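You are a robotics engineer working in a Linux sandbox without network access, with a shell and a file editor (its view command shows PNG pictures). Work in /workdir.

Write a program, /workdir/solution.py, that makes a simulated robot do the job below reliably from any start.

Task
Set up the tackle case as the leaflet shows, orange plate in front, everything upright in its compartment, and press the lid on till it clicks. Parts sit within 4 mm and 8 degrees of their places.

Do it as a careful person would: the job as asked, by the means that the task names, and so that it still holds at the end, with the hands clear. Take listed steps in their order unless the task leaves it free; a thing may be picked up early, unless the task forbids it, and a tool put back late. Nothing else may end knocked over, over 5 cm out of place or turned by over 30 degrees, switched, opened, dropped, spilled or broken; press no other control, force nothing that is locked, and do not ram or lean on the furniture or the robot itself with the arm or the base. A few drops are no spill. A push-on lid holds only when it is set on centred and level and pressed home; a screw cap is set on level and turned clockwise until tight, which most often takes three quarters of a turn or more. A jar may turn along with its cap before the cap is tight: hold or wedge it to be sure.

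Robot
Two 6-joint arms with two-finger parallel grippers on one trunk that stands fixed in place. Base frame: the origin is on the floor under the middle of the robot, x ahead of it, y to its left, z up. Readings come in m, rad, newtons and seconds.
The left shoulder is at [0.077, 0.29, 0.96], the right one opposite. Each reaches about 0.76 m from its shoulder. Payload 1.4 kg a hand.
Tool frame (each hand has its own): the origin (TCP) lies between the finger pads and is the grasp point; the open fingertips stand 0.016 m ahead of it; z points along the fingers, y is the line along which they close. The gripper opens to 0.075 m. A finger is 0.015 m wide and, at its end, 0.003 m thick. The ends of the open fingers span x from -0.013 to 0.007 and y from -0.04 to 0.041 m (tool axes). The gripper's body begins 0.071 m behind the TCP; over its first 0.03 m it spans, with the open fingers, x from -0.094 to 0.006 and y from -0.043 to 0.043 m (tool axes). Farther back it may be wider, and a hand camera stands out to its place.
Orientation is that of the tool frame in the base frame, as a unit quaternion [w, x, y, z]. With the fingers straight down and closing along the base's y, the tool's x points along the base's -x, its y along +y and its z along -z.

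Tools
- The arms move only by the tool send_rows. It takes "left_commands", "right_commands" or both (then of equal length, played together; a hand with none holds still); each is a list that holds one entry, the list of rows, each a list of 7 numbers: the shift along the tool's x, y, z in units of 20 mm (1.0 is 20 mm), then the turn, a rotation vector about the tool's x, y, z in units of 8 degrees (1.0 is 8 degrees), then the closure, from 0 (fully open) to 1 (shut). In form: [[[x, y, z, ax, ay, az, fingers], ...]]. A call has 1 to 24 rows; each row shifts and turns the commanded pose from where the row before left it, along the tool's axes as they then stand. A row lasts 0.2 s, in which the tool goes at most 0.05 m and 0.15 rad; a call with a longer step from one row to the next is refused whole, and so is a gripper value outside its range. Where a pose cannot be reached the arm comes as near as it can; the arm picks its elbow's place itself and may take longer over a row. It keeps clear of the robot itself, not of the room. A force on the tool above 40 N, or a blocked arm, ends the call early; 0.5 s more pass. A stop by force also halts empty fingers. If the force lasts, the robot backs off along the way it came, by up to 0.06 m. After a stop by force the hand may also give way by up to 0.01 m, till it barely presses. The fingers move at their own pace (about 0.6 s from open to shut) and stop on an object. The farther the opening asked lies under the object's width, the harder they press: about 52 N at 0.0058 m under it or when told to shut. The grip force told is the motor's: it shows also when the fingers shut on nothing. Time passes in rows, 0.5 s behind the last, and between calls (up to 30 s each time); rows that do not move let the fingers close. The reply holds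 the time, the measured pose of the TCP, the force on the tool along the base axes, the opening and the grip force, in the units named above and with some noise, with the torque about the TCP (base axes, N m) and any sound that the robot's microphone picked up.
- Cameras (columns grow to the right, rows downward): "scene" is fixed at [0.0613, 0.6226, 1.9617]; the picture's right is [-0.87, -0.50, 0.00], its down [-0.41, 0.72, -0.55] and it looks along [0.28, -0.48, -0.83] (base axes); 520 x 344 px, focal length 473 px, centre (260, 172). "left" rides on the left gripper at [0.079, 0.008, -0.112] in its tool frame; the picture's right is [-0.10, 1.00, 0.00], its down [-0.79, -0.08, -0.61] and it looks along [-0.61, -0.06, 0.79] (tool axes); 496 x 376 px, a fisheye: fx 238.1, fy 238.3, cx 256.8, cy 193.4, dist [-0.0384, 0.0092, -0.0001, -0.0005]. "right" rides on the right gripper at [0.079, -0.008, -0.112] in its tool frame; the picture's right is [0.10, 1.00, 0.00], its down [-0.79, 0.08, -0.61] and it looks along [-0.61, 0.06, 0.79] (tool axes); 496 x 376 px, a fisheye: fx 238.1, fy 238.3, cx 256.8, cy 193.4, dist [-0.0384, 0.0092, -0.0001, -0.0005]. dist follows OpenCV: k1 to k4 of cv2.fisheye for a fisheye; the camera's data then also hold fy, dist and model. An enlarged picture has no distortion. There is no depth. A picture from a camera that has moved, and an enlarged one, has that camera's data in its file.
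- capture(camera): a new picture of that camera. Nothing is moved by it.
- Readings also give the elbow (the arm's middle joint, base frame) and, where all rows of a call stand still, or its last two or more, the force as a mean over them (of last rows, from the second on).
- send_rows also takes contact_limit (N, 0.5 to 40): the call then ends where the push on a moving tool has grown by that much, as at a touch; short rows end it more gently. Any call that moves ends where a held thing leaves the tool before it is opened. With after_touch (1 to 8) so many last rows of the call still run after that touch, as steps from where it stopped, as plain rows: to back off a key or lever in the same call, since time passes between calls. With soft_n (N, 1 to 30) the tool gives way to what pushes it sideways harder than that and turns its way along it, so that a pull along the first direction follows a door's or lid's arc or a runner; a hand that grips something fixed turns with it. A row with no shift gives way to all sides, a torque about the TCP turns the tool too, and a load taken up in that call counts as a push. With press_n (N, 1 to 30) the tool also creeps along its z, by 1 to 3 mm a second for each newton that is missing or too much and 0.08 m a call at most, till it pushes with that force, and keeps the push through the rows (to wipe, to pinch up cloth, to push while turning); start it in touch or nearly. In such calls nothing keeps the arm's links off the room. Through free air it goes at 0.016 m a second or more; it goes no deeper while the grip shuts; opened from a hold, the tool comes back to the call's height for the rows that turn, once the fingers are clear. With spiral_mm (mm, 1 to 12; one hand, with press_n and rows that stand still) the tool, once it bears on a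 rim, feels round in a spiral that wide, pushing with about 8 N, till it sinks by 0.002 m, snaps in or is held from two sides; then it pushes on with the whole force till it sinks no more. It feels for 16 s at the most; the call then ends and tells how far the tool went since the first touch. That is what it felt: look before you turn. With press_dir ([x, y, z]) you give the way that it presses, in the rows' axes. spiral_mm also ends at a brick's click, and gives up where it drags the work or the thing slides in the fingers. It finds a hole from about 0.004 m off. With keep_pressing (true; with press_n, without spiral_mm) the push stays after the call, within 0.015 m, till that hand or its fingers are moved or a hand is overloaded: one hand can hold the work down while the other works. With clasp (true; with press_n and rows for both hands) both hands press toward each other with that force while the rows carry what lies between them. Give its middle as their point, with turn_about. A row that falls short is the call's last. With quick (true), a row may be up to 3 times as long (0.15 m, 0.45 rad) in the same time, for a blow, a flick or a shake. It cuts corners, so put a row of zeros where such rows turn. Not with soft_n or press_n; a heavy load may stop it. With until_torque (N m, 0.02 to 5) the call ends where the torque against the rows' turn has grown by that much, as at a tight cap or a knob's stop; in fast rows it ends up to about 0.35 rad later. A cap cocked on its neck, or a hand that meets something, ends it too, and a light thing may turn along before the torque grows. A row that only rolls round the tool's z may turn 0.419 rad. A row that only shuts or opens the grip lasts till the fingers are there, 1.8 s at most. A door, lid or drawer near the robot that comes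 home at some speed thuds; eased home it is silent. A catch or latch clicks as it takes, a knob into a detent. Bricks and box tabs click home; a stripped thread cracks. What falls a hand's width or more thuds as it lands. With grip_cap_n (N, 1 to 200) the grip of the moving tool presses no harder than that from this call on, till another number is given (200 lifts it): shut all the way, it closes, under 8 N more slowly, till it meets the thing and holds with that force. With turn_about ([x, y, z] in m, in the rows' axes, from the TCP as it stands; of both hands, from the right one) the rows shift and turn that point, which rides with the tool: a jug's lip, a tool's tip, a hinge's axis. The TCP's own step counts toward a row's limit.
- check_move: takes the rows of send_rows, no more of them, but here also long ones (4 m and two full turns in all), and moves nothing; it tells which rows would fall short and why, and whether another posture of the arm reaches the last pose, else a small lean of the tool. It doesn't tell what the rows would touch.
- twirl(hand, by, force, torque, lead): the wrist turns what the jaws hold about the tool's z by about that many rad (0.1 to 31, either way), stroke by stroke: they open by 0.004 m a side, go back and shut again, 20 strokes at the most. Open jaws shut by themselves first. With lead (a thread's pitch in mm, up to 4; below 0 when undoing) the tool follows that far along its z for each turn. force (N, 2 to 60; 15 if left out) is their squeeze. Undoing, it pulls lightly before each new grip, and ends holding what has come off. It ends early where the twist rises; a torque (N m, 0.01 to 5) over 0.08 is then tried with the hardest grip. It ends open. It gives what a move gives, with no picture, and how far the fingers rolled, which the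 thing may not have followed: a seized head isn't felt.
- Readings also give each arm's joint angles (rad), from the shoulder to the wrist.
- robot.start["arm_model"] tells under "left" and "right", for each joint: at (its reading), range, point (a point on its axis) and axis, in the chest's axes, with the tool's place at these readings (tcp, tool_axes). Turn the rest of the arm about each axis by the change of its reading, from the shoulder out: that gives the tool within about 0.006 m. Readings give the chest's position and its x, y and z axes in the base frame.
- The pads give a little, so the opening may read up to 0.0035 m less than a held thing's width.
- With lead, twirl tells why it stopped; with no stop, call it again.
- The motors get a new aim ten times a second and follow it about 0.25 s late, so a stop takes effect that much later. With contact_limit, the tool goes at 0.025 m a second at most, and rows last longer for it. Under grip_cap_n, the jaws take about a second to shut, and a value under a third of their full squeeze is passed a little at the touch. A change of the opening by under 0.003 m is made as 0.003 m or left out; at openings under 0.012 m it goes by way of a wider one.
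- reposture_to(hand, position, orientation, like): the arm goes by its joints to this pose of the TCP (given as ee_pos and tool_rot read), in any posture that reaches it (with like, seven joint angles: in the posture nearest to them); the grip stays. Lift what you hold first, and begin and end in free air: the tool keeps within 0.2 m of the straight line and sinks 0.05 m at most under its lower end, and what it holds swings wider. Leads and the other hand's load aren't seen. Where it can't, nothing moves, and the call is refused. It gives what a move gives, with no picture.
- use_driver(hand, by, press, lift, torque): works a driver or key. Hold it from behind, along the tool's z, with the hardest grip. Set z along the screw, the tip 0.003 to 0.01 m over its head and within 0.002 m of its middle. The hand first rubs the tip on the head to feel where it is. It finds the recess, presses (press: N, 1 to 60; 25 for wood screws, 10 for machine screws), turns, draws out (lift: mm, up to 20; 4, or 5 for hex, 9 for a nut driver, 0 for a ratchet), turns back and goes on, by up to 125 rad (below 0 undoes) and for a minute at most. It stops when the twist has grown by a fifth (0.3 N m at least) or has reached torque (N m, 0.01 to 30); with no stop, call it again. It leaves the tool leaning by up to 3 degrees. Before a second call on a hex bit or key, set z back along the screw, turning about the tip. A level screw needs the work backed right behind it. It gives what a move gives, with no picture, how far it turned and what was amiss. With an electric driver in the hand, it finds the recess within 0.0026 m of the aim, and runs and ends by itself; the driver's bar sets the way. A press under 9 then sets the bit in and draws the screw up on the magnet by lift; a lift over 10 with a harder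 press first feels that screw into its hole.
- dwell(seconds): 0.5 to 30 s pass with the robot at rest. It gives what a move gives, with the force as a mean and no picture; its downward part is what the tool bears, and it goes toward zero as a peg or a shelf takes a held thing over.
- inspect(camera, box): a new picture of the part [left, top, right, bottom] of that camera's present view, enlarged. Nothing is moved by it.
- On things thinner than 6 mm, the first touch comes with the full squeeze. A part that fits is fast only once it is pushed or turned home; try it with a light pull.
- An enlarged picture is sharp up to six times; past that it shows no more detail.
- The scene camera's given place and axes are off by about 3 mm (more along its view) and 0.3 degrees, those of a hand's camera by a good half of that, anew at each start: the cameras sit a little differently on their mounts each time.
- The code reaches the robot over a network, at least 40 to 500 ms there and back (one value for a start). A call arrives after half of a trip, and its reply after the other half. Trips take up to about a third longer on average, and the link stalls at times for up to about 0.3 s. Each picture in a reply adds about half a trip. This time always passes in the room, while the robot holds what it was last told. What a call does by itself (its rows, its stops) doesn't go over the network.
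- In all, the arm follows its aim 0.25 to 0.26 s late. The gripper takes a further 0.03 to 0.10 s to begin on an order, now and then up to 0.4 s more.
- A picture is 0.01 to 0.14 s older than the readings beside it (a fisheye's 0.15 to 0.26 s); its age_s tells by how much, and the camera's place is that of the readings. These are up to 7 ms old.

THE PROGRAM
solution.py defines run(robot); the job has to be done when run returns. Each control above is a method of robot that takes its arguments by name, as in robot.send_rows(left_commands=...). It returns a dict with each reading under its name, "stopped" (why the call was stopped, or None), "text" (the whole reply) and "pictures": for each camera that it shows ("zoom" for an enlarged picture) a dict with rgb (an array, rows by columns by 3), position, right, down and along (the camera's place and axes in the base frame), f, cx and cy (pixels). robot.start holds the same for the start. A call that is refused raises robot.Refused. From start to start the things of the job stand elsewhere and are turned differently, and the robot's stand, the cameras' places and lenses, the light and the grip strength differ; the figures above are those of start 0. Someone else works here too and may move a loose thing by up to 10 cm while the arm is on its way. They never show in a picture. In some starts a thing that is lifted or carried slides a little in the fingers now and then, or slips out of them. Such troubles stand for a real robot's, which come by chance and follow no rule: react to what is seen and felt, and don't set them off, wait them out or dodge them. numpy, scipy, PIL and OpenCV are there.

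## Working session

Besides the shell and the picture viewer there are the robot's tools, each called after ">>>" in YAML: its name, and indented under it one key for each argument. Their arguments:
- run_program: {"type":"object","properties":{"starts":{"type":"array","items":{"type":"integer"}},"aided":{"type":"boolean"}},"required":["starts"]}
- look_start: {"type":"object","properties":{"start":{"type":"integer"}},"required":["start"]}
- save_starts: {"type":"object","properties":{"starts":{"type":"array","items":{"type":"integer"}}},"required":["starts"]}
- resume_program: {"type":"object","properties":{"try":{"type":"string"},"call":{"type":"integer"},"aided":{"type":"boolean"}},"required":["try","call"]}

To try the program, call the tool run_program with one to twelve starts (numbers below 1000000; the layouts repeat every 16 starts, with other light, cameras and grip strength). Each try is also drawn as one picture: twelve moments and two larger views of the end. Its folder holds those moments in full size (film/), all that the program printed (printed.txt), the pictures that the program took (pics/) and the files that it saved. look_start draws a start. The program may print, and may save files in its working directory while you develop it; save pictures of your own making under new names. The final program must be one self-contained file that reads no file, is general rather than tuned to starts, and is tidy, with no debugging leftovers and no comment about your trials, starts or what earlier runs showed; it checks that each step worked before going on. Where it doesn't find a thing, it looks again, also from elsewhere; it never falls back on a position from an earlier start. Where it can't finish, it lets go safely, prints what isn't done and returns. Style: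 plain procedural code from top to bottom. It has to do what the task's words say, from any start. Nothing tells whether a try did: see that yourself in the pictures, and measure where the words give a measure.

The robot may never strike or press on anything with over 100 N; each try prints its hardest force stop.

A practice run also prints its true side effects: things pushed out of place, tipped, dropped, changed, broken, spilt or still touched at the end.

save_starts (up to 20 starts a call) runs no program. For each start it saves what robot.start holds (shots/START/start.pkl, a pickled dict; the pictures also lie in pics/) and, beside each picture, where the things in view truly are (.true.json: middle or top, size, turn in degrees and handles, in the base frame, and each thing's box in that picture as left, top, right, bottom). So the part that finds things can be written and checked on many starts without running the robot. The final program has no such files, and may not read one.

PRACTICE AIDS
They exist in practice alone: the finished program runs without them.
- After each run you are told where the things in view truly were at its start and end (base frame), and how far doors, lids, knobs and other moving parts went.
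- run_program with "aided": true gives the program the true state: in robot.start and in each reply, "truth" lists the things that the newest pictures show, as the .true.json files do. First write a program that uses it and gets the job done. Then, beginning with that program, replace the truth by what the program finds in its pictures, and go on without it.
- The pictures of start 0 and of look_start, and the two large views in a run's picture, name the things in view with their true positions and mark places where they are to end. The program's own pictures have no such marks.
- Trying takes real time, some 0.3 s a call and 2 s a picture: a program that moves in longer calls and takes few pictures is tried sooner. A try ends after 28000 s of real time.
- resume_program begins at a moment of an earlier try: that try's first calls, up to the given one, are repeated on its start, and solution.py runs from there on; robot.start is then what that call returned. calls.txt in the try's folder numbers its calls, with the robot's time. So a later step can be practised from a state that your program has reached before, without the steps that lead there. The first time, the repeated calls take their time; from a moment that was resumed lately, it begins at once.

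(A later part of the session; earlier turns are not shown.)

```bash
cd /workdir && wc -l src/*.py dev/*.py && cat src/a_base.py
```

```text
  330 src/a_base.py
  281 src/b_cam.py
  177 src/c_things.py
   17 dev/a1.py
   14 dev/a2.py
   22 dev/a3.py
   34 dev/base.py
   12 dev/cam.py
   27 dev/d1.py
   15 dev/e2.py
   22 dev/e3.py
   24 dev/e4.py
   23 dev/e5.py
   24 dev/e6.py
   33 dev/fit1.py
   94 dev/fit2.py
   37 dev/fit3.py
   46 dev/fit4.py
   28 dev/hooks.py
   19 dev/k1.py
   45 dev/k2.py
   30 dev/kin.py
   17 dev/lay.py
   32 dev/lib.py
   87 dev/m0.py
   12 dev/mont.py
   15 dev/r1.py
   27 dev/t.py
   14 dev/x1.py
 1558 total
"""Sets up the tackle case as the leaflet shows and presses its lid on.

Lengths are in metres. The world frame is the robot's base frame, raised so that the table top is z = 0.
The case frame has x towards the back row (the orange plate is at -x) and y to the left.
"""
from types import SimpleNamespace

import cv2
import numpy as np
from scipy import ndimage, optimize
from scipy.spatial import ConvexHull
from scipy.spatial.transform import Rotation

DEG = np.pi / 180
inv = np.linalg.inv
norm = np.linalg.norm


class Unfinished(Exception):
    """A step could not be done."""


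# ---------------------------------------------------------------- poses

def about(axis, angle):
    """Rotation matrices about a coordinate axis."""
    angle = np.asarray(angle, float)
    R = np.zeros(angle.shape + (3, 3))
    i, j = (axis + 1) % 3, (axis + 2) % 3
    R[..., axis, axis] = 1
    R[..., i, i] = R[..., j, j] = np.cos(angle)
    R[..., j, i], R[..., i, j] = np.sin(angle), -np.sin(angle)
    return R


def pose(point, R=np.eye(3)):
    point = np.asarray(point, float)
    T = np.zeros(np.broadcast_shapes(point.shape[:-1], R.shape[:-2]) + (4, 4))
    T[..., :3, :3], T[..., :3, 3], T[..., 3, 3] = R, point, 1
    return T


def flat(x, y, yaw=0.0, z=0.0):
    """Pose of something that stands level."""
    return pose(np.stack(np.broadcast_arrays(x, y, z), -1), about(2, yaw))


def nudge(step):
    """Pose from a shift and a rotation vector."""
    step = np.array(step, float)
    return pose(step[..., :3], Rotation.from_rotvec(step[..., 3:]).as_matrix())


def offset(T):
    """Shift and rotation vector of a pose."""
    return np.concatenate([T[..., :3, 3], Rotation.from_matrix(T[..., :3, :3]).as_rotvec()], -1)


def gap(A, B):
    """Shift and turn from B to A, in world axes."""
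    turn = Rotation.from_matrix(A[..., :3, :3] @ B[:3, :3].T).as_rotvec()
    return np.concatenate([A[..., :3, 3] - B[:3, 3], turn], -1)


def apply(T, points):
    return points @ np.swapaxes(T[..., :3, :3], -1, -2) + T[..., None, :3, 3]


def raised(T, height):
    return pose([0, 0, height]) @ T


def heading(T):
    return np.arctan2(T[..., 1, 0], T[..., 0, 0])


def wrap(angle, period=2 * np.pi):
    return (angle + period / 2) % period - period / 2


def attitude(yaw, lean, tip=0.0):
    """Tool axes: the fingers point down, lean towards yaw and close across it."""
    return about(2, yaw) @ about(0, tip) @ about(1, np.pi - np.asarray(lean))


def grid(*axes):
    return np.stack(np.meshgrid(*axes, indexing="ij"), -1).reshape(-1, len(axes))


# ---------------------------------------------------------------- arms

JOINTS = [0, 1, 3, 4, 5, 6]
JOINT_ZERO = np.array([0, 0, 0, 0, np.pi / 2, 0])
JOINT_LOW = np.array([-1.6, -1.0, 0.34, -1.41, -1.35, -1.93])
JOINT_HIGH = np.array([1.6, 1.9, 2.8, 1.41, 1.35, 1.93])
FRICTION_LAG = np.array([0.003, 0.013, 0.008, 0.007, 0.007, 0.006])
FULL_OPENING = 0.075
TABLE_GUESS = 0.74
BACKLASH = np.array([0.0027, 0.0002, 0.0009, 0.001, 0.0003, 0.0011])
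TYPICAL_SAG = np.array([0.025, 0.019, 0.031])

# Why an arm is not where it is read: joint offsets, sag, the stand of its base, the seat of its camera, and
# a rest that wanders with the posture. One Kalman filter holds these for both arms, and the case's x, y, yaw.
OFFSETS, SAG, STAND, MOUNT, WANDER = slice(0, 6), slice(6, 9), slice(9, 15), slice(15, 21), slice(21, 27)
ERROR_SPREAD = 0.001 * np.array([9, 11, 9, 45, 22, 40, 8, 8, 8, 14, 3, 1, 3, 9, 0.1,
                                 1.1, 1.1, 2.8, 2.2, 2.2, 2.2, 0.6, 0.6, 0.6, 1.2, 1.2, 1.2])
CASE_STATE = slice(54, 57)


def read_pose(reply, hand):
    turn = Rotation.from_quat(np.roll(reply[hand + "_tool_rot"], -1))
    return pose(reply[hand + "_ee_pos"], turn.as_matrix())


def camera_pose(picture):
    axes = np.stack([picture["right"], picture["down"], picture["along"]], 1)
    return pose(picture["position"], Rotation.from_matrix(axes).as_matrix())


def make_arm(start, hand):
    """Link lengths and camera mount of one arm, from the robot's own description."""
    model = start["arm_model"][hand]
    side = 1 if hand == "left" else -1
    sign = np.array([-side, 1, 1, 1, -side, -side])
    point = np.array(model["point"])[JOINTS]
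    at = (np.array(model["at"])[JOINTS] - JOINT_ZERO) * sign
    axis = np.array(model["axis"][5])
    wrist = point[4] + axis * ((point[5] - point[4]) @ axis)
    bones = np.diff([point[1], point[2], point[3], wrist], axis=0)
    links = norm(bones, axis=1)
    mount = inv(read_pose(start, hand)) @ camera_pose(start["pictures"][hand])
    return SimpleNamespace(
        hand=hand, side=side, sign=sign, links=links, mount=mount,
        base=np.r_[point[0, :2], point[1, 2]] + start["chest position"], jut=norm(point[1, :2] - point[0, :2]),
        crook=at[2] - np.arccos(bones[0] @ bones[1] / links[0] / links[1]),
        tcp=np.array(model["tool_axes"]) @ (model["tcp"] - wrist), lens=start["pictures"][hand],
        errors=np.arange(27) + 27 * (side < 0), lag=np.array([-FRICTION_LAG, FRICTION_LAG]),
        q=at, aim=at, way=np.ones(6), closure=0.0, width=FULL_OPENING, in_step=False, held=None, cast=0)


def link_angles(arm, q):
    return np.cumsum(q[..., 1:4], -1) - [0, arm.crook, 0]


def forward(arm, q):
    """Tool pose at joint angles q."""
    angles = link_angles(arm, q)
    out, up = arm.jut + np.sin(angles) @ arm.links, np.cos(angles) @ arm.links
    R = about(2, q[..., 0]) @ about(1, angles[..., 2]) @ about(0, q[..., 4]) @ about(2, q[..., 5])
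    wrist = arm.base + np.stack([out * np.cos(q[..., 0]), out * np.sin(q[..., 0]), up], -1)
    return pose(wrist + R @ arm.tcp, R)


def inverse(arm, T):
    """Joint angles for tool poses T; beyond reach, the elbow is straight."""
    wrist = T[..., :3, 3] - T[..., :3, :3] @ arm.tcp - arm.base
    azimuth = np.arctan2(wrist[..., 1], wrist[..., 0])
    M = about(2, -azimuth) @ T[..., :3, :3]
    pitch = np.arctan2(M[..., 0, 2], M[..., 2, 2]) % (2 * np.pi)
    upper, fore, last = arm.links
    out = np.hypot(wrist[..., 0], wrist[..., 1]) - arm.jut - last * np.sin(pitch)
    up = wrist[..., 2] - last * np.cos(pitch)
    bend = np.arccos(np.clip((out ** 2 + up ** 2 - upper ** 2 - fore ** 2) / (2 * upper * fore), -1, 1))
    shoulder = np.arctan2(out, up) - np.arctan2(fore * np.sin(bend), upper + fore * np.cos(bend))
    elbow = bend + arm.crook
    return np.stack([azimuth, shoulder, elbow, pitch - shoulder - elbow,
                     -np.arcsin(np.clip(M[..., 1, 2], -1, 1)), np.arctan2(M[..., 1, 0], M[..., 1, 1])], -1)


def joint_error(arm, q, way, errors):
    """True minus read joint angles, after moving that way."""
    levers = np.sin(link_angles(arm, q)) * (arm.links + [0, 0, 0.056]) @ np.tri(3)
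    return errors[..., OFFSETS] + ((TYPICAL_SAG + errors[..., SAG]) * levers) @ np.eye(6)[1:4] - BACKLASH * way


def stand(arm, errors):
    return pose(arm.base) @ nudge(errors[..., STAND]) @ pose(-arm.base)


def tool_pose(w, arm, state=None):
    """Where the tool truly is."""
    errors = (w.state if state is None else state)[..., arm.errors]
    return stand(arm, errors) @ forward(arm, arm.q + joint_error(arm, arm.q, arm.way, errors)) @ nudge(errors[..., WANDER])


def eye_pose(w, arm, state=None):
    """Where the hand's camera truly is."""
    errors = (w.state if state is None else state)[..., arm.errors]
    return tool_pose(w, arm, state) @ arm.mount @ nudge(errors[..., MOUNT])


def joints_for(w, arm, T, way=0):
    """Joint readings at which the tool truly is at T."""
    errors = w.state[arm.errors]
    q = inverse(arm, inv(stand(arm, errors)) @ T @ inv(nudge(errors[WANDER])))
    return q - joint_error(arm, q - errors[OFFSETS], way, errors)


def case_pose(w, state=None):
    return flat(*np.moveaxis((w.state if state is None else state)[..., CASE_STATE], -1, 0))


def loosen_case(w, shift, turn):
    """Admits that the case may have moved by about that much."""
    w.spread[CASE_STATE, CASE_STATE] += np.diag([shift, shift, turn]) ** 2


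def correct(w, misses, noise):
    """Kalman update that brings misses(state) towards zero; misses takes a stack of states."""
    state = w.state
    for _ in range(3):
        miss, H = slopes(misses, state)
        gain = w.spread @ H.T @ inv(H @ w.spread @ H.T + noise)
        state = w.state - gain @ (miss + H @ (w.state - state))
    keep = np.eye(len(state)) - gain @ H
    w.state, w.spread = state, keep @ w.spread @ keep.T + gain @ noise @ gain.T


def slopes(function, x):
    values = function(np.vstack([x, x + 1e-6 * np.eye(len(x))]))
    return values[0], (values[1:] - values[0]).T / 1e-6


def note_posture(w, arm, q, tool):
    """Takes joint readings, refined by the finer reading of the tool's pose."""
    miss, J = slopes(lambda q: gap(forward(arm, q), tool) * np.repeat([1, 0.25], 3), q)
    q = q - np.linalg.solve(J.T @ J + 0.0003 * np.eye(6), J.T @ miss)
    keep, wander = np.exp(-norm(q - arm.q) / 1.5), arm.errors[WANDER]
    w.state[wander] *= keep
    w.spread[wander] *= keep
    w.spread[:, wander] *= keep
    w.spread[wander, wander] += (1 - keep ** 2) * ERROR_SPREAD[WANDER] ** 2
    arm.q = q


def take_readings(w, reply):
    for arm in w.arms:
        q = (np.array(reply[arm.hand + "_joint angles"])[JOINTS] - JOINT_ZERO) * arm.sign
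        note_posture(w, arm, q, read_pose(reply, arm.hand))
        arm.width = reply[arm.hand + "_gripper_width"]


def begin(robot):
    arms = [make_arm(robot.start, hand) for hand in ("left", "right")]
    w = SimpleNamespace(robot=robot, arms=arms, random=np.random.default_rng(0), things=[], rack=None,
                        state=np.zeros(57), spread=np.diag(np.r_[ERROR_SPREAD, ERROR_SPREAD, 0.1, 0.1, 1]) ** 2)
    heights = [arm.errors[STAND][2] for arm in arms]
    w.state[heights] = -TABLE_GUESS
    w.spread[np.ix_(heights, heights)] += 0.003 ** 2
    take_readings(w, robot.start)
    return w


# ---------------------------------------------------------------- motion

def send(w, arm, aims, rest=1, **options):
    """Commands the arm through joint aims, then rests some rows. Tells whether it ran to the end."""
    rows, T = [], forward(arm, arm.aim)
    for aim in np.clip(aims, JOINT_LOW, JOINT_HIGH):
        step = gap(forward(arm, aim), T)
        stride = np.clip(0.25 * (min(aim[2], arm.aim[2]) - arm.crook), 0.04, 0.125)
        count = int(max(norm(step[:3]) / 0.042, norm(step[3:]) / 0.125, abs(aim[2] - arm.aim[2]) / stride)) + 1
        for U in forward(arm, np.linspace(arm.aim, aim, count + 1)[1:]):
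            rows.append([*(offset(inv(T) @ U) / np.repeat([0.02, 8 * DEG], 3)), arm.closure])
            T = U
        arm.aim = aim
    rows += [[0] * 6 + [arm.closure]] * rest
    for part in np.array_split(np.array(rows, float), (len(rows) + 23) // 24):
        reply = w.robot.send_rows(**{arm.hand + "_commands": [part.tolist()]}, **options)
        take_readings(w, reply)
        if reply["stopped"]:
            for each in w.arms:
                each.aim, each.in_step = each.q, False
            return False
    return True


def glide(w, arm, *targets, pace=0.03, free=True, **options):
    """Moves the tool in straight lines through true poses, aiming past each joint's friction.

    A move in free air also teaches how far each joint lags behind its aim.
    """
    aims, start, last = [], arm.q, arm.q
    for T in targets:
        way = np.where(np.abs(joints_for(w, arm, T, arm.way) - start) > 0.001,
                       np.sign(joints_for(w, arm, T, arm.way) - start), arm.way)
        goal = np.clip(joints_for(w, arm, T, way), JOINT_LOW, JOINT_HIGH)
        A, B = forward(arm, start), forward(arm, goal)
        length = max(norm(B[:3, 3] - A[:3, 3]), 0.3 * np.abs(goal - start).max())
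        share = np.sin(np.linspace(0, np.pi / 2, int(1.4 * length / pace) + 3)[1:])[:, None]
        path = forward(arm, start + share * (goal - start))
        path[:, :3, 3] = A[:3, 3] + share * (B - A)[:3, 3]
        for q in inverse(arm, path):
            moves = np.abs(q - last) > 0.001
            arm.way, last = np.where(moves, np.sign(q - last), arm.way), np.where(moves, q, last)
            aims.append(q + np.where(arm.way > 0, arm.lag[1], arm.lag[0]))
        start = goal
    before = arm.q
    done = send(w, arm, aims, **options)
    if done and free:
        sides = (arm.way > 0).astype(int), np.arange(6)
        change = np.clip(arm.aim - arm.q - arm.lag[sides], -0.01, 0.01)
        arm.lag[sides] += np.where(np.abs(arm.q - before) > 0.002, 0.6, 0.3) * change
    return done


def get_in_step(w, arm):
    """Rows are relative, so after a stop the command is pinned to a known pose again. Needs free air."""
    if not arm.in_step:
        arm.aim = np.clip(arm.q, JOINT_LOW + 0.05, JOINT_HIGH - 0.05)
        T = forward(arm, arm.aim)
        like = np.insert(arm.aim * arm.sign + JOINT_ZERO, 2, 0)
        turn = np.roll(Rotation.from_matrix(T[:3, :3]).as_quat(), 1)
        take_readings(w, w.robot.reposture_to(hand=arm.hand, position=T[:3, 3].tolist(),
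                                              orientation=turn.tolist(), like=like.tolist()))
        arm.in_step = True


def set_opening(w, arm, width):
    arm.closure = float(np.clip(1 - width / FULL_OPENING, 0, 1))
    send(w, arm, [arm.aim], rest=1)


def squeeze(w, arm, force):
    """Shuts the fingers with that force and returns the opening."""
    arm.closure = 1.0
    send(w, arm, [arm.aim], rest=3, grip_cap_n=force)
    return arm.width
```

```bash
cd /workdir && cat src/b_cam.py
```

```text
# ---------------------------------------------------------------- shapes

def block(x, y, z):
    return grid(x, y, z).astype(float)


def turned(*profile):
    """Points of a round body, from (radius, height) pairs."""
    return np.array([[r * np.cos(a), r * np.sin(a), z] for r, z in profile for a in np.arange(0, 360, 15) * DEG])


def mirrored(heights, *profile):
    """Points of a prism that is symmetric about x, from (x, half width) pairs."""
    return np.array([[x, side * y, z] for x, y in profile for side in (-1, 1) for z in heights])


def hand_parts(width):
    """The hand as convex point sets in the tool frame: two lower fingers, two upper ones, body, camera."""
    lower = [(0.006, 0.016, 0.003), (-0.005, 0.016, 0.003), (0.007, -0.024, 0.010), (-0.045, -0.024, 0.010)]
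    upper = lower[2:] + [(-0.094, -0.05, 0.022), (-0.094, -0.071, 0.022), (0.007, -0.071, 0.022)]
    parts = [np.array([[x, side * (width / 2 + y), z] for x, z, thick in profile for y in (0, thick)])
             for profile in (lower, upper) for side in (-1, 1)]
    camera = [(0.101, -0.123), (0.088, -0.106), (0.084, -0.136), (0.0, -0.11), (0.0, -0.15)]
    return parts + [block([-0.094, 0.007], [-0.045, 0.045], [-0.17, -0.068]),
                    np.array([[x, y, z] for x, z in camera for y in (-0.02, 0.02)])]


RIM, WALL, ROW, SLOT_PITCH = 0.042, 0.0029, 0.0601, 0.069
CASE_HALF = np.array([0.0916, 0.14])


def rim_points():
    """Points along the top of the case's walls, the walls' directions there, and each point's wall."""
    long_walls = grid(ROW * np.arange(-1.5, 2), np.linspace(-0.132, 0.132, 45))
    across = grid(ROW * np.arange(-1, 2), np.linspace(-0.024, 0.024, 11)).sum(1)
    ends = grid([WALL / 2 - CASE_HALF[1], CASE_HALF[1] - WALL / 2], across)[:, ::-1]
    wall = np.repeat(np.arange(6), [45] * 4 + [33] * 2)
    return np.c_[np.vstack([long_walls, ends]), np.full(len(wall), RIM)], np.eye(3)[(wall < 4) * 1], wall


# ---------------------------------------------------------------- pictures

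WOOD = np.array([5.13, 4.92, 4.57])


def pixels(lens, points):
    """Pixels of points in the camera's frame."""
    sideways, depth = points[..., :2], points[..., 2:]
    if lens.get("model") != "fisheye":
        return [lens["cx"], lens["cy"]] + lens["f"] * sideways / np.maximum(depth, 1e-3)
    radius = norm(sideways, axis=-1, keepdims=True) + 1e-12
    angle = np.minimum(np.arctan2(radius, depth), 1.6)
    angle = angle * np.polyval([*lens["dist"][::-1], 1], angle ** 2)
    return [lens["cx"], lens["cy"]] + sideways / radius * angle * [lens["f"], lens["fy"]]


def project(view, points):
    return pixels(view.lens, apply(inv(view.pose), points))


def on_level(view, uv, height):
    """Where the rays through pixels meet a level plane."""
    lens = view.lens
    plane = (uv - [lens["cx"], lens["cy"]]) / [lens["f"], lens.get("fy", lens["f"])]
    if lens.get("model") == "fisheye":
        radius = angle = norm(plane, axis=-1, keepdims=True) + 1e-12
        for _ in range(4):
            angle = radius / np.polyval([*lens["dist"][::-1], 1], angle ** 2)
        plane = plane / radius * np.tan(np.minimum(angle, 1.5))
    rays = np.concatenate([plane, np.ones_like(plane[..., :1])], -1) @ view.pose[:3, :3].T
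    return view.pose[:3, 3] + rays * (height - view.pose[2, 3]) / np.minimum(rays[..., 2:], -1e-3)


def sample(image, uv):
    uv = (uv - 0.5).astype(np.float32)
    return cv2.remap(image, uv[..., 0], uv[..., 1], cv2.INTER_LINEAR, borderMode=cv2.BORDER_REPLICATE)


def cover(view, parts, margin=0):
    """Mask of the picture that convex point sets hide."""
    mask = np.zeros(view.rgb.shape[:2], np.uint8)
    for part in parts:
        edges = np.linspace(part[:, None], part[None], 5).reshape(-1, 3) if len(part) < 20 else part
        corners = np.clip(project(view, edges), -3000, 3000).astype(np.int32)
        cv2.fillConvexPoly(mask, cv2.convexHull(corners), 1)
    return cv2.dilate(mask, np.ones((2 * margin + 1,) * 2, np.uint8))


def snap(w, arm, target=None, radius=0.05):
    """A picture from a hand's camera; with a target point, an enlarged one of that radius around it."""
    if target is None:
        picture = w.robot.capture(camera=arm.hand)["pictures"][arm.hand]
    else:
        seen = apply(inv(eye_pose(w, arm)), target[None])[0]
        half = min(arm.lens["f"] * radius / norm(seen), 150)
        middle = np.clip(pixels(arm.lens, seen), half, np.array(arm.lens["rgb"].shape[1::-1]) - half)
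        box = [int(v) for v in (*(middle - half), *(middle + half))]
        picture = w.robot.inspect(camera=arm.hand, box=box)["pictures"]["zoom"]
    note_posture(w, arm, arm.q, camera_pose(picture) @ inv(arm.mount))
    view = SimpleNamespace(arm=arm, lens=picture, rgb=picture["rgb"], pose=eye_pose(w, arm), tints={})
    view.log = np.log(cv2.GaussianBlur(view.rgb.astype(np.float32), (0, 0), 0.6) + 4) - np.float32(arm.cast)
    hand = [apply(tool_pose(w, arm), part) for part in hand_parts(arm.width)[:5]]
    view.blind = cover(view, hand, int(picture["f"] / 100))
    if target is None:
        v, u = np.indices(view.blind.shape)
        view.blind[np.hypot(u - picture["cx"], v - picture["cy"]) > 1.01 * picture["f"]] = 1
    view.blind[:2] = view.blind[-2:] = view.blind[:, :2] = view.blind[:, -2:] = 1
    return view


def tint(view, colour):
    """By how much each pixel passes as that colour; below zero it does not."""
    if colour not in view.tints:
        red, green, blue = np.moveaxis(view.log, 2, 0)
        a, b = red - green, blue - green
        margins = {
            "red": lambda: [a - 0.68, b + 0.5],
            "pink": lambda: [2 * (a - 0.32), 0.78 - a, 2 * (b + 0.13), 2 * (0.3 - b), red - 4.4],
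            "purple": lambda: [2 * (a - 0.06), b - 0.2],
            "blue": lambda: [2 * (-0.08 - a), b - 0.2],
            "teal": lambda: [-0.25 - a, b + 0.28, 0.28 - b],
            "green": lambda: [-0.17 - a, -0.27 - b],
            "yellow": lambda: [-0.62 - b, 2 * (0.29 - 0.22 * b - a), a + 0.1],
            "orange": lambda: [2 * (a - 0.5), 2 * (a - 0.29 + 0.22 * b), -0.5 - b],
            "black": lambda: [4.45 - red, 2 * (0.33 - a), 2 * (a + 0.2), 2 * (0.24 - b)],
            "grey": lambda: [0.33 - np.abs(a - b), 0.25 - np.abs(a), red - 4.0],
            "wood": lambda: [a - 0.12, 0.34 - a, -0.22 - b, b + 0.6, red - 4.5],
        }
        view.tints[colour] = np.min(margins[colour](), 0)
    return view.tints[colour]


def balance(w, arm):
    """Finds a camera's colour cast from the wooden table under it."""
    view = snap(w, arm)
    uv = project(view, grid(np.arange(0.38, 0.75, 0.01), np.arange(-0.55, 0.55, 0.01), [0]))[:, None]
    colours = sample(view.log, uv)[sample(view.blind, uv) == 0]
    arm.cast = np.median(colours[colours[:, 0] - colours[:, 2] > 0.3], 0) - WOOD


def seat_camera(w, arm, views):
    """Finds how the camera sits on the hand, from where the open fingertips show in several pictures."""
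    light = np.exp(np.median([view.log[..., 0] for view in views], 0))
    tips = np.array([[0.0052, side * (arm.width / 2 + 0.0018), 0.015] for side in (-1, 1)])
    found = []
    for u, v in pixels(arm.lens, apply(inv(arm.mount), tips)).astype(int) - 12:
        window = light[v:v + 24, u:u + 24]
        dark, bright = np.percentile(window, 5), np.median(window[:4])
        finger = np.clip(2 * (bright - window) / max(bright - dark, 1) - 0.5, 0, 1)
        labels = ndimage.label(finger > 0.1)[0]
        finger *= labels == labels[-1, finger[-1].argmax()]
        rows = finger.sum(1) + 1e-6
        tip = finger * np.clip((14 - np.cumsum(rows)) / rows + 1, 0, 1)[:, None] + 1e-9
        found.append(np.array(ndimage.center_of_mass(tip))[::-1] + [u + 0.5, v + 0.5])

    def misses(state):
        seen = apply(inv(arm.mount @ nudge(state[:, arm.errors[MOUNT]])), tips)
        return (pixels(arm.lens, seen) - found).reshape(-1, 4)

    if np.abs(misses(w.state[None])).max() < 9:
        correct(w, misses, 0.3 ** 2 * np.eye(4))


# ---------------------------------------------------------------- the case as a calibration target

def rim_profiles(view, grey, T, reach):
    """Looks across each visible rim point for a bright stripe, with the case at T in the camera's frame.

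    Returns the steps across (pixels), the stripe's strength there, how a nudge of the case moves each
    point across, and each point's wall.
    """
    points, along, wall = rim_points()
    uv = pixels(view.lens, apply(T, points))
    rates = np.stack([pixels(view.lens, apply(T, points + 1e-5 * e)) - uv for e in np.eye(3)], 1) / 1e-5
    normal = (rates * along[..., None]).sum(1)[:, ::-1] * [-1, 1]
    normal /= norm(normal, axis=1, keepdims=True) + 1e-9
    rates = (rates * normal[:, None]).sum(2)
    half = np.maximum(np.abs((rates[:, :2] * along[:, 1::-1]).sum(1)) * WALL / 2, 0.7)[:, None]
    steps = np.arange(-reach, reach + 0.01, 0.25 if reach < 4 else 0.5)
    rise, fall = [sample(grey, uv[:, None] + normal[:, None] * (steps + side * (half - 0.7))[..., None])
                  - sample(grey, uv[:, None] + normal[:, None] * (steps + side * (half + 0.7))[..., None])
                  for side in (-1, 1)]
    seen = (sample(view.blind, uv[:, None])[:, 0] == 0) & (apply(T, points)[:, 2] > 0.02)
    return steps, rise[seen], fall[seen], np.c_[rates, np.cross(points, rates)][seen], wall[seen]


def fit_rim(w, view, T, spread):
    """Fits the rim of the case to a picture, from pose T in the camera's frame with that covariance.

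    Returns the pose, its information matrix, and the share of each wall that agrees (nan: not in view).
    """
    grey = cv2.GaussianBlur(np.log(view.rgb[..., 1:].mean(2, dtype=np.float32) + 10), (0, 0), 0.6)
    root, J = np.linalg.cholesky(spread), rim_profiles(view, grey, T, 1)[3]
    if len(J) < 40:
        return T, np.zeros((6, 6)), np.full(6, np.nan)
    reach = int(np.clip(2.5 * np.percentile(norm(J @ root, axis=1), 80), 5, 60))
    steps, rise, fall, J, _ = rim_profiles(view, grey, T, reach)
    stripe = np.clip(rise + fall + np.minimum(rise, fall), 0, 0.3)
    guesses = w.random.normal(size=(3000, 6))
    for stage in range(9):
        blurred = ndimage.gaussian_filter1d(stripe, max(reach / 2 * 0.62 ** stage, 0.8), axis=1)
        blurred[:, [0, -1]] = 0
        index = np.clip(np.rint(2 * (guesses @ (J @ root).T + reach)).astype(int), 0, len(steps) - 1)
        score = blurred[np.arange(len(J)), index].mean(1) * np.exp(-0.01 * (guesses ** 2).sum(1))
        best = guesses[np.argsort(-score)[:40]]
        a, b, c = best[w.random.integers(0, 40, (3, 600))]
        guesses = np.vstack([best, a + 0.6 * (b - c) + w.random.normal(size=a.shape) * 0.1 * 0.6 ** stage])
    prior, start, T = inv(spread), T, T @ nudge(root @ best[0])
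    for reach in (3.5, 2.5, 2, 1.5, 1.5):
        steps, rise, fall, J, wall = rim_profiles(view, grey, T, reach)
        peak = np.clip((rise + fall).argmax(1), 1, len(steps) - 2)
        left, top, right = np.take_along_axis(rise + fall, peak[:, None] + [-1, 0, 1], 1).T
        miss = steps[peak] + np.clip((left - right) / np.minimum(left - 2 * top + right, -1e-9), -2, 2) / 8
        trust = np.clip(top / 0.15, 0, 1) ** 2 * (np.abs(steps[peak]) < reach - 0.3)
        step = np.zeros(6)
        for _ in range(5):
            weight = 4 * trust / (1 + ((miss - J @ step) / 0.4) ** 2)
            information = J.T @ (J * weight[:, None])
            step = np.linalg.solve(information + prior, J.T @ (weight * miss) - prior @ offset(inv(start) @ T))
        T = T @ nudge(step)
    agrees = (np.abs(miss - J @ step) < 0.7) & (trust > 0.2)
    return T, information, np.array([agrees[wall == k].mean() if (wall == k).sum() > 9 else np.nan for k in range(6)])


def case_misses(w, arm, T):
    """How far the case lies from pose T in the camera's frame, as a function of the filter's state."""
    return lambda state: offset(inv(eye_pose(w, arm, state) @ T) @ case_pose(w, state))


def rim_holds(shares):
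    """Whether a fit is borne out by enough walls to pin the case down."""
    seen = ~np.isnan(shares)
    return seen[:4].sum() > 1 and seen[4:].any() and shares[seen].min() > 0.25 and shares[seen].mean() > 0.65


def absorb(w, view, T, information):
    """Corrects the arm's errors and the case's place from the case's pose T in the camera's frame."""
    noise = 1.5 * inv(information + np.eye(6)) + np.diag(np.repeat([0.0001, 0.0003], 3)) ** 2
    correct(w, case_misses(w, view.arm, T), noise)
    view.pose = eye_pose(w, view.arm)


def track_case(w, view):
    """Looks for the case where it is expected. Tells whether it is there."""
    T = inv(view.pose) @ case_pose(w)
    H = slopes(case_misses(w, view.arm, T), w.state)[1]
    spread = 2 * H @ w.spread @ H.T + np.diag(np.repeat([0.0015, 0.003], 3)) ** 2
    T, information, shares = fit_rim(w, view, T, spread)
    if rim_holds(shares):
        absorb(w, view, T, information)
    return rim_holds(shares)


def spot_case(w, view):
    """Looks for the case anywhere in a picture: a grey oblong with the right rim. Tells whether it is there."""
    cell = 0.006
    xs, ys = np.arange(0.2, 0.95, cell), np.arange(-0.6, 0.6, cell)
    uv = project(view, grid(xs, ys, [0.03]).reshape(len(xs), len(ys), 3))
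    grey = np.where(sample(view.blind, uv) > 0, 0, np.where(sample(tint(view, "grey"), uv) > 0, 1, -1))
    span, yaws, scores = np.arange(-32, 33) * cell, w.state[CASE_STATE][2] + np.arange(-90, 90, 7.5) * DEG, []
    for yaw in yaws:
        beyond = (np.abs(grid(span, span) @ about(2, yaw)[:2, :2]) - CASE_HALF - 0.005).max(1)
        pattern = np.select([beyond < 0, beyond < 0.03], [1.0, -1.0]).reshape(65, 65)
        scores.append(cv2.filter2D(grey.astype(np.float32), -1, pattern, borderType=cv2.BORDER_CONSTANT))
    scores, fits = np.array(scores), []
    for _ in range(3):
        k, i, j = np.unravel_index(scores.argmax(), scores.shape)
        scores[:, max(i - 20, 0):i + 20, max(j - 20, 0):j + 20] = -np.inf
        for along in (0, -0.02, 0.02):
            guess = inv(view.pose) @ flat(xs[i], ys[j], yaws[k]) @ pose([along, 0, 0])
            fits.append(fit_rim(w, view, guess, np.diag([0.01, 0.012, 0.01, 0.04, 0.04, 0.07]) ** 2))
        good = [fit for fit in fits if rim_holds(fit[2]) and np.sum(fit[2] > 0.5) >= 5]
        if good:
            T, information, _ = max(good, key=lambda fit: np.nansum(fit[2]))
            w.state[CASE_STATE] = *(view.pose @ T)[:2, 3], heading(view.pose @ T)
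            loosen_case(w, 0.1, 1)
            absorb(w, view, T, information)
            return True
    return False
```

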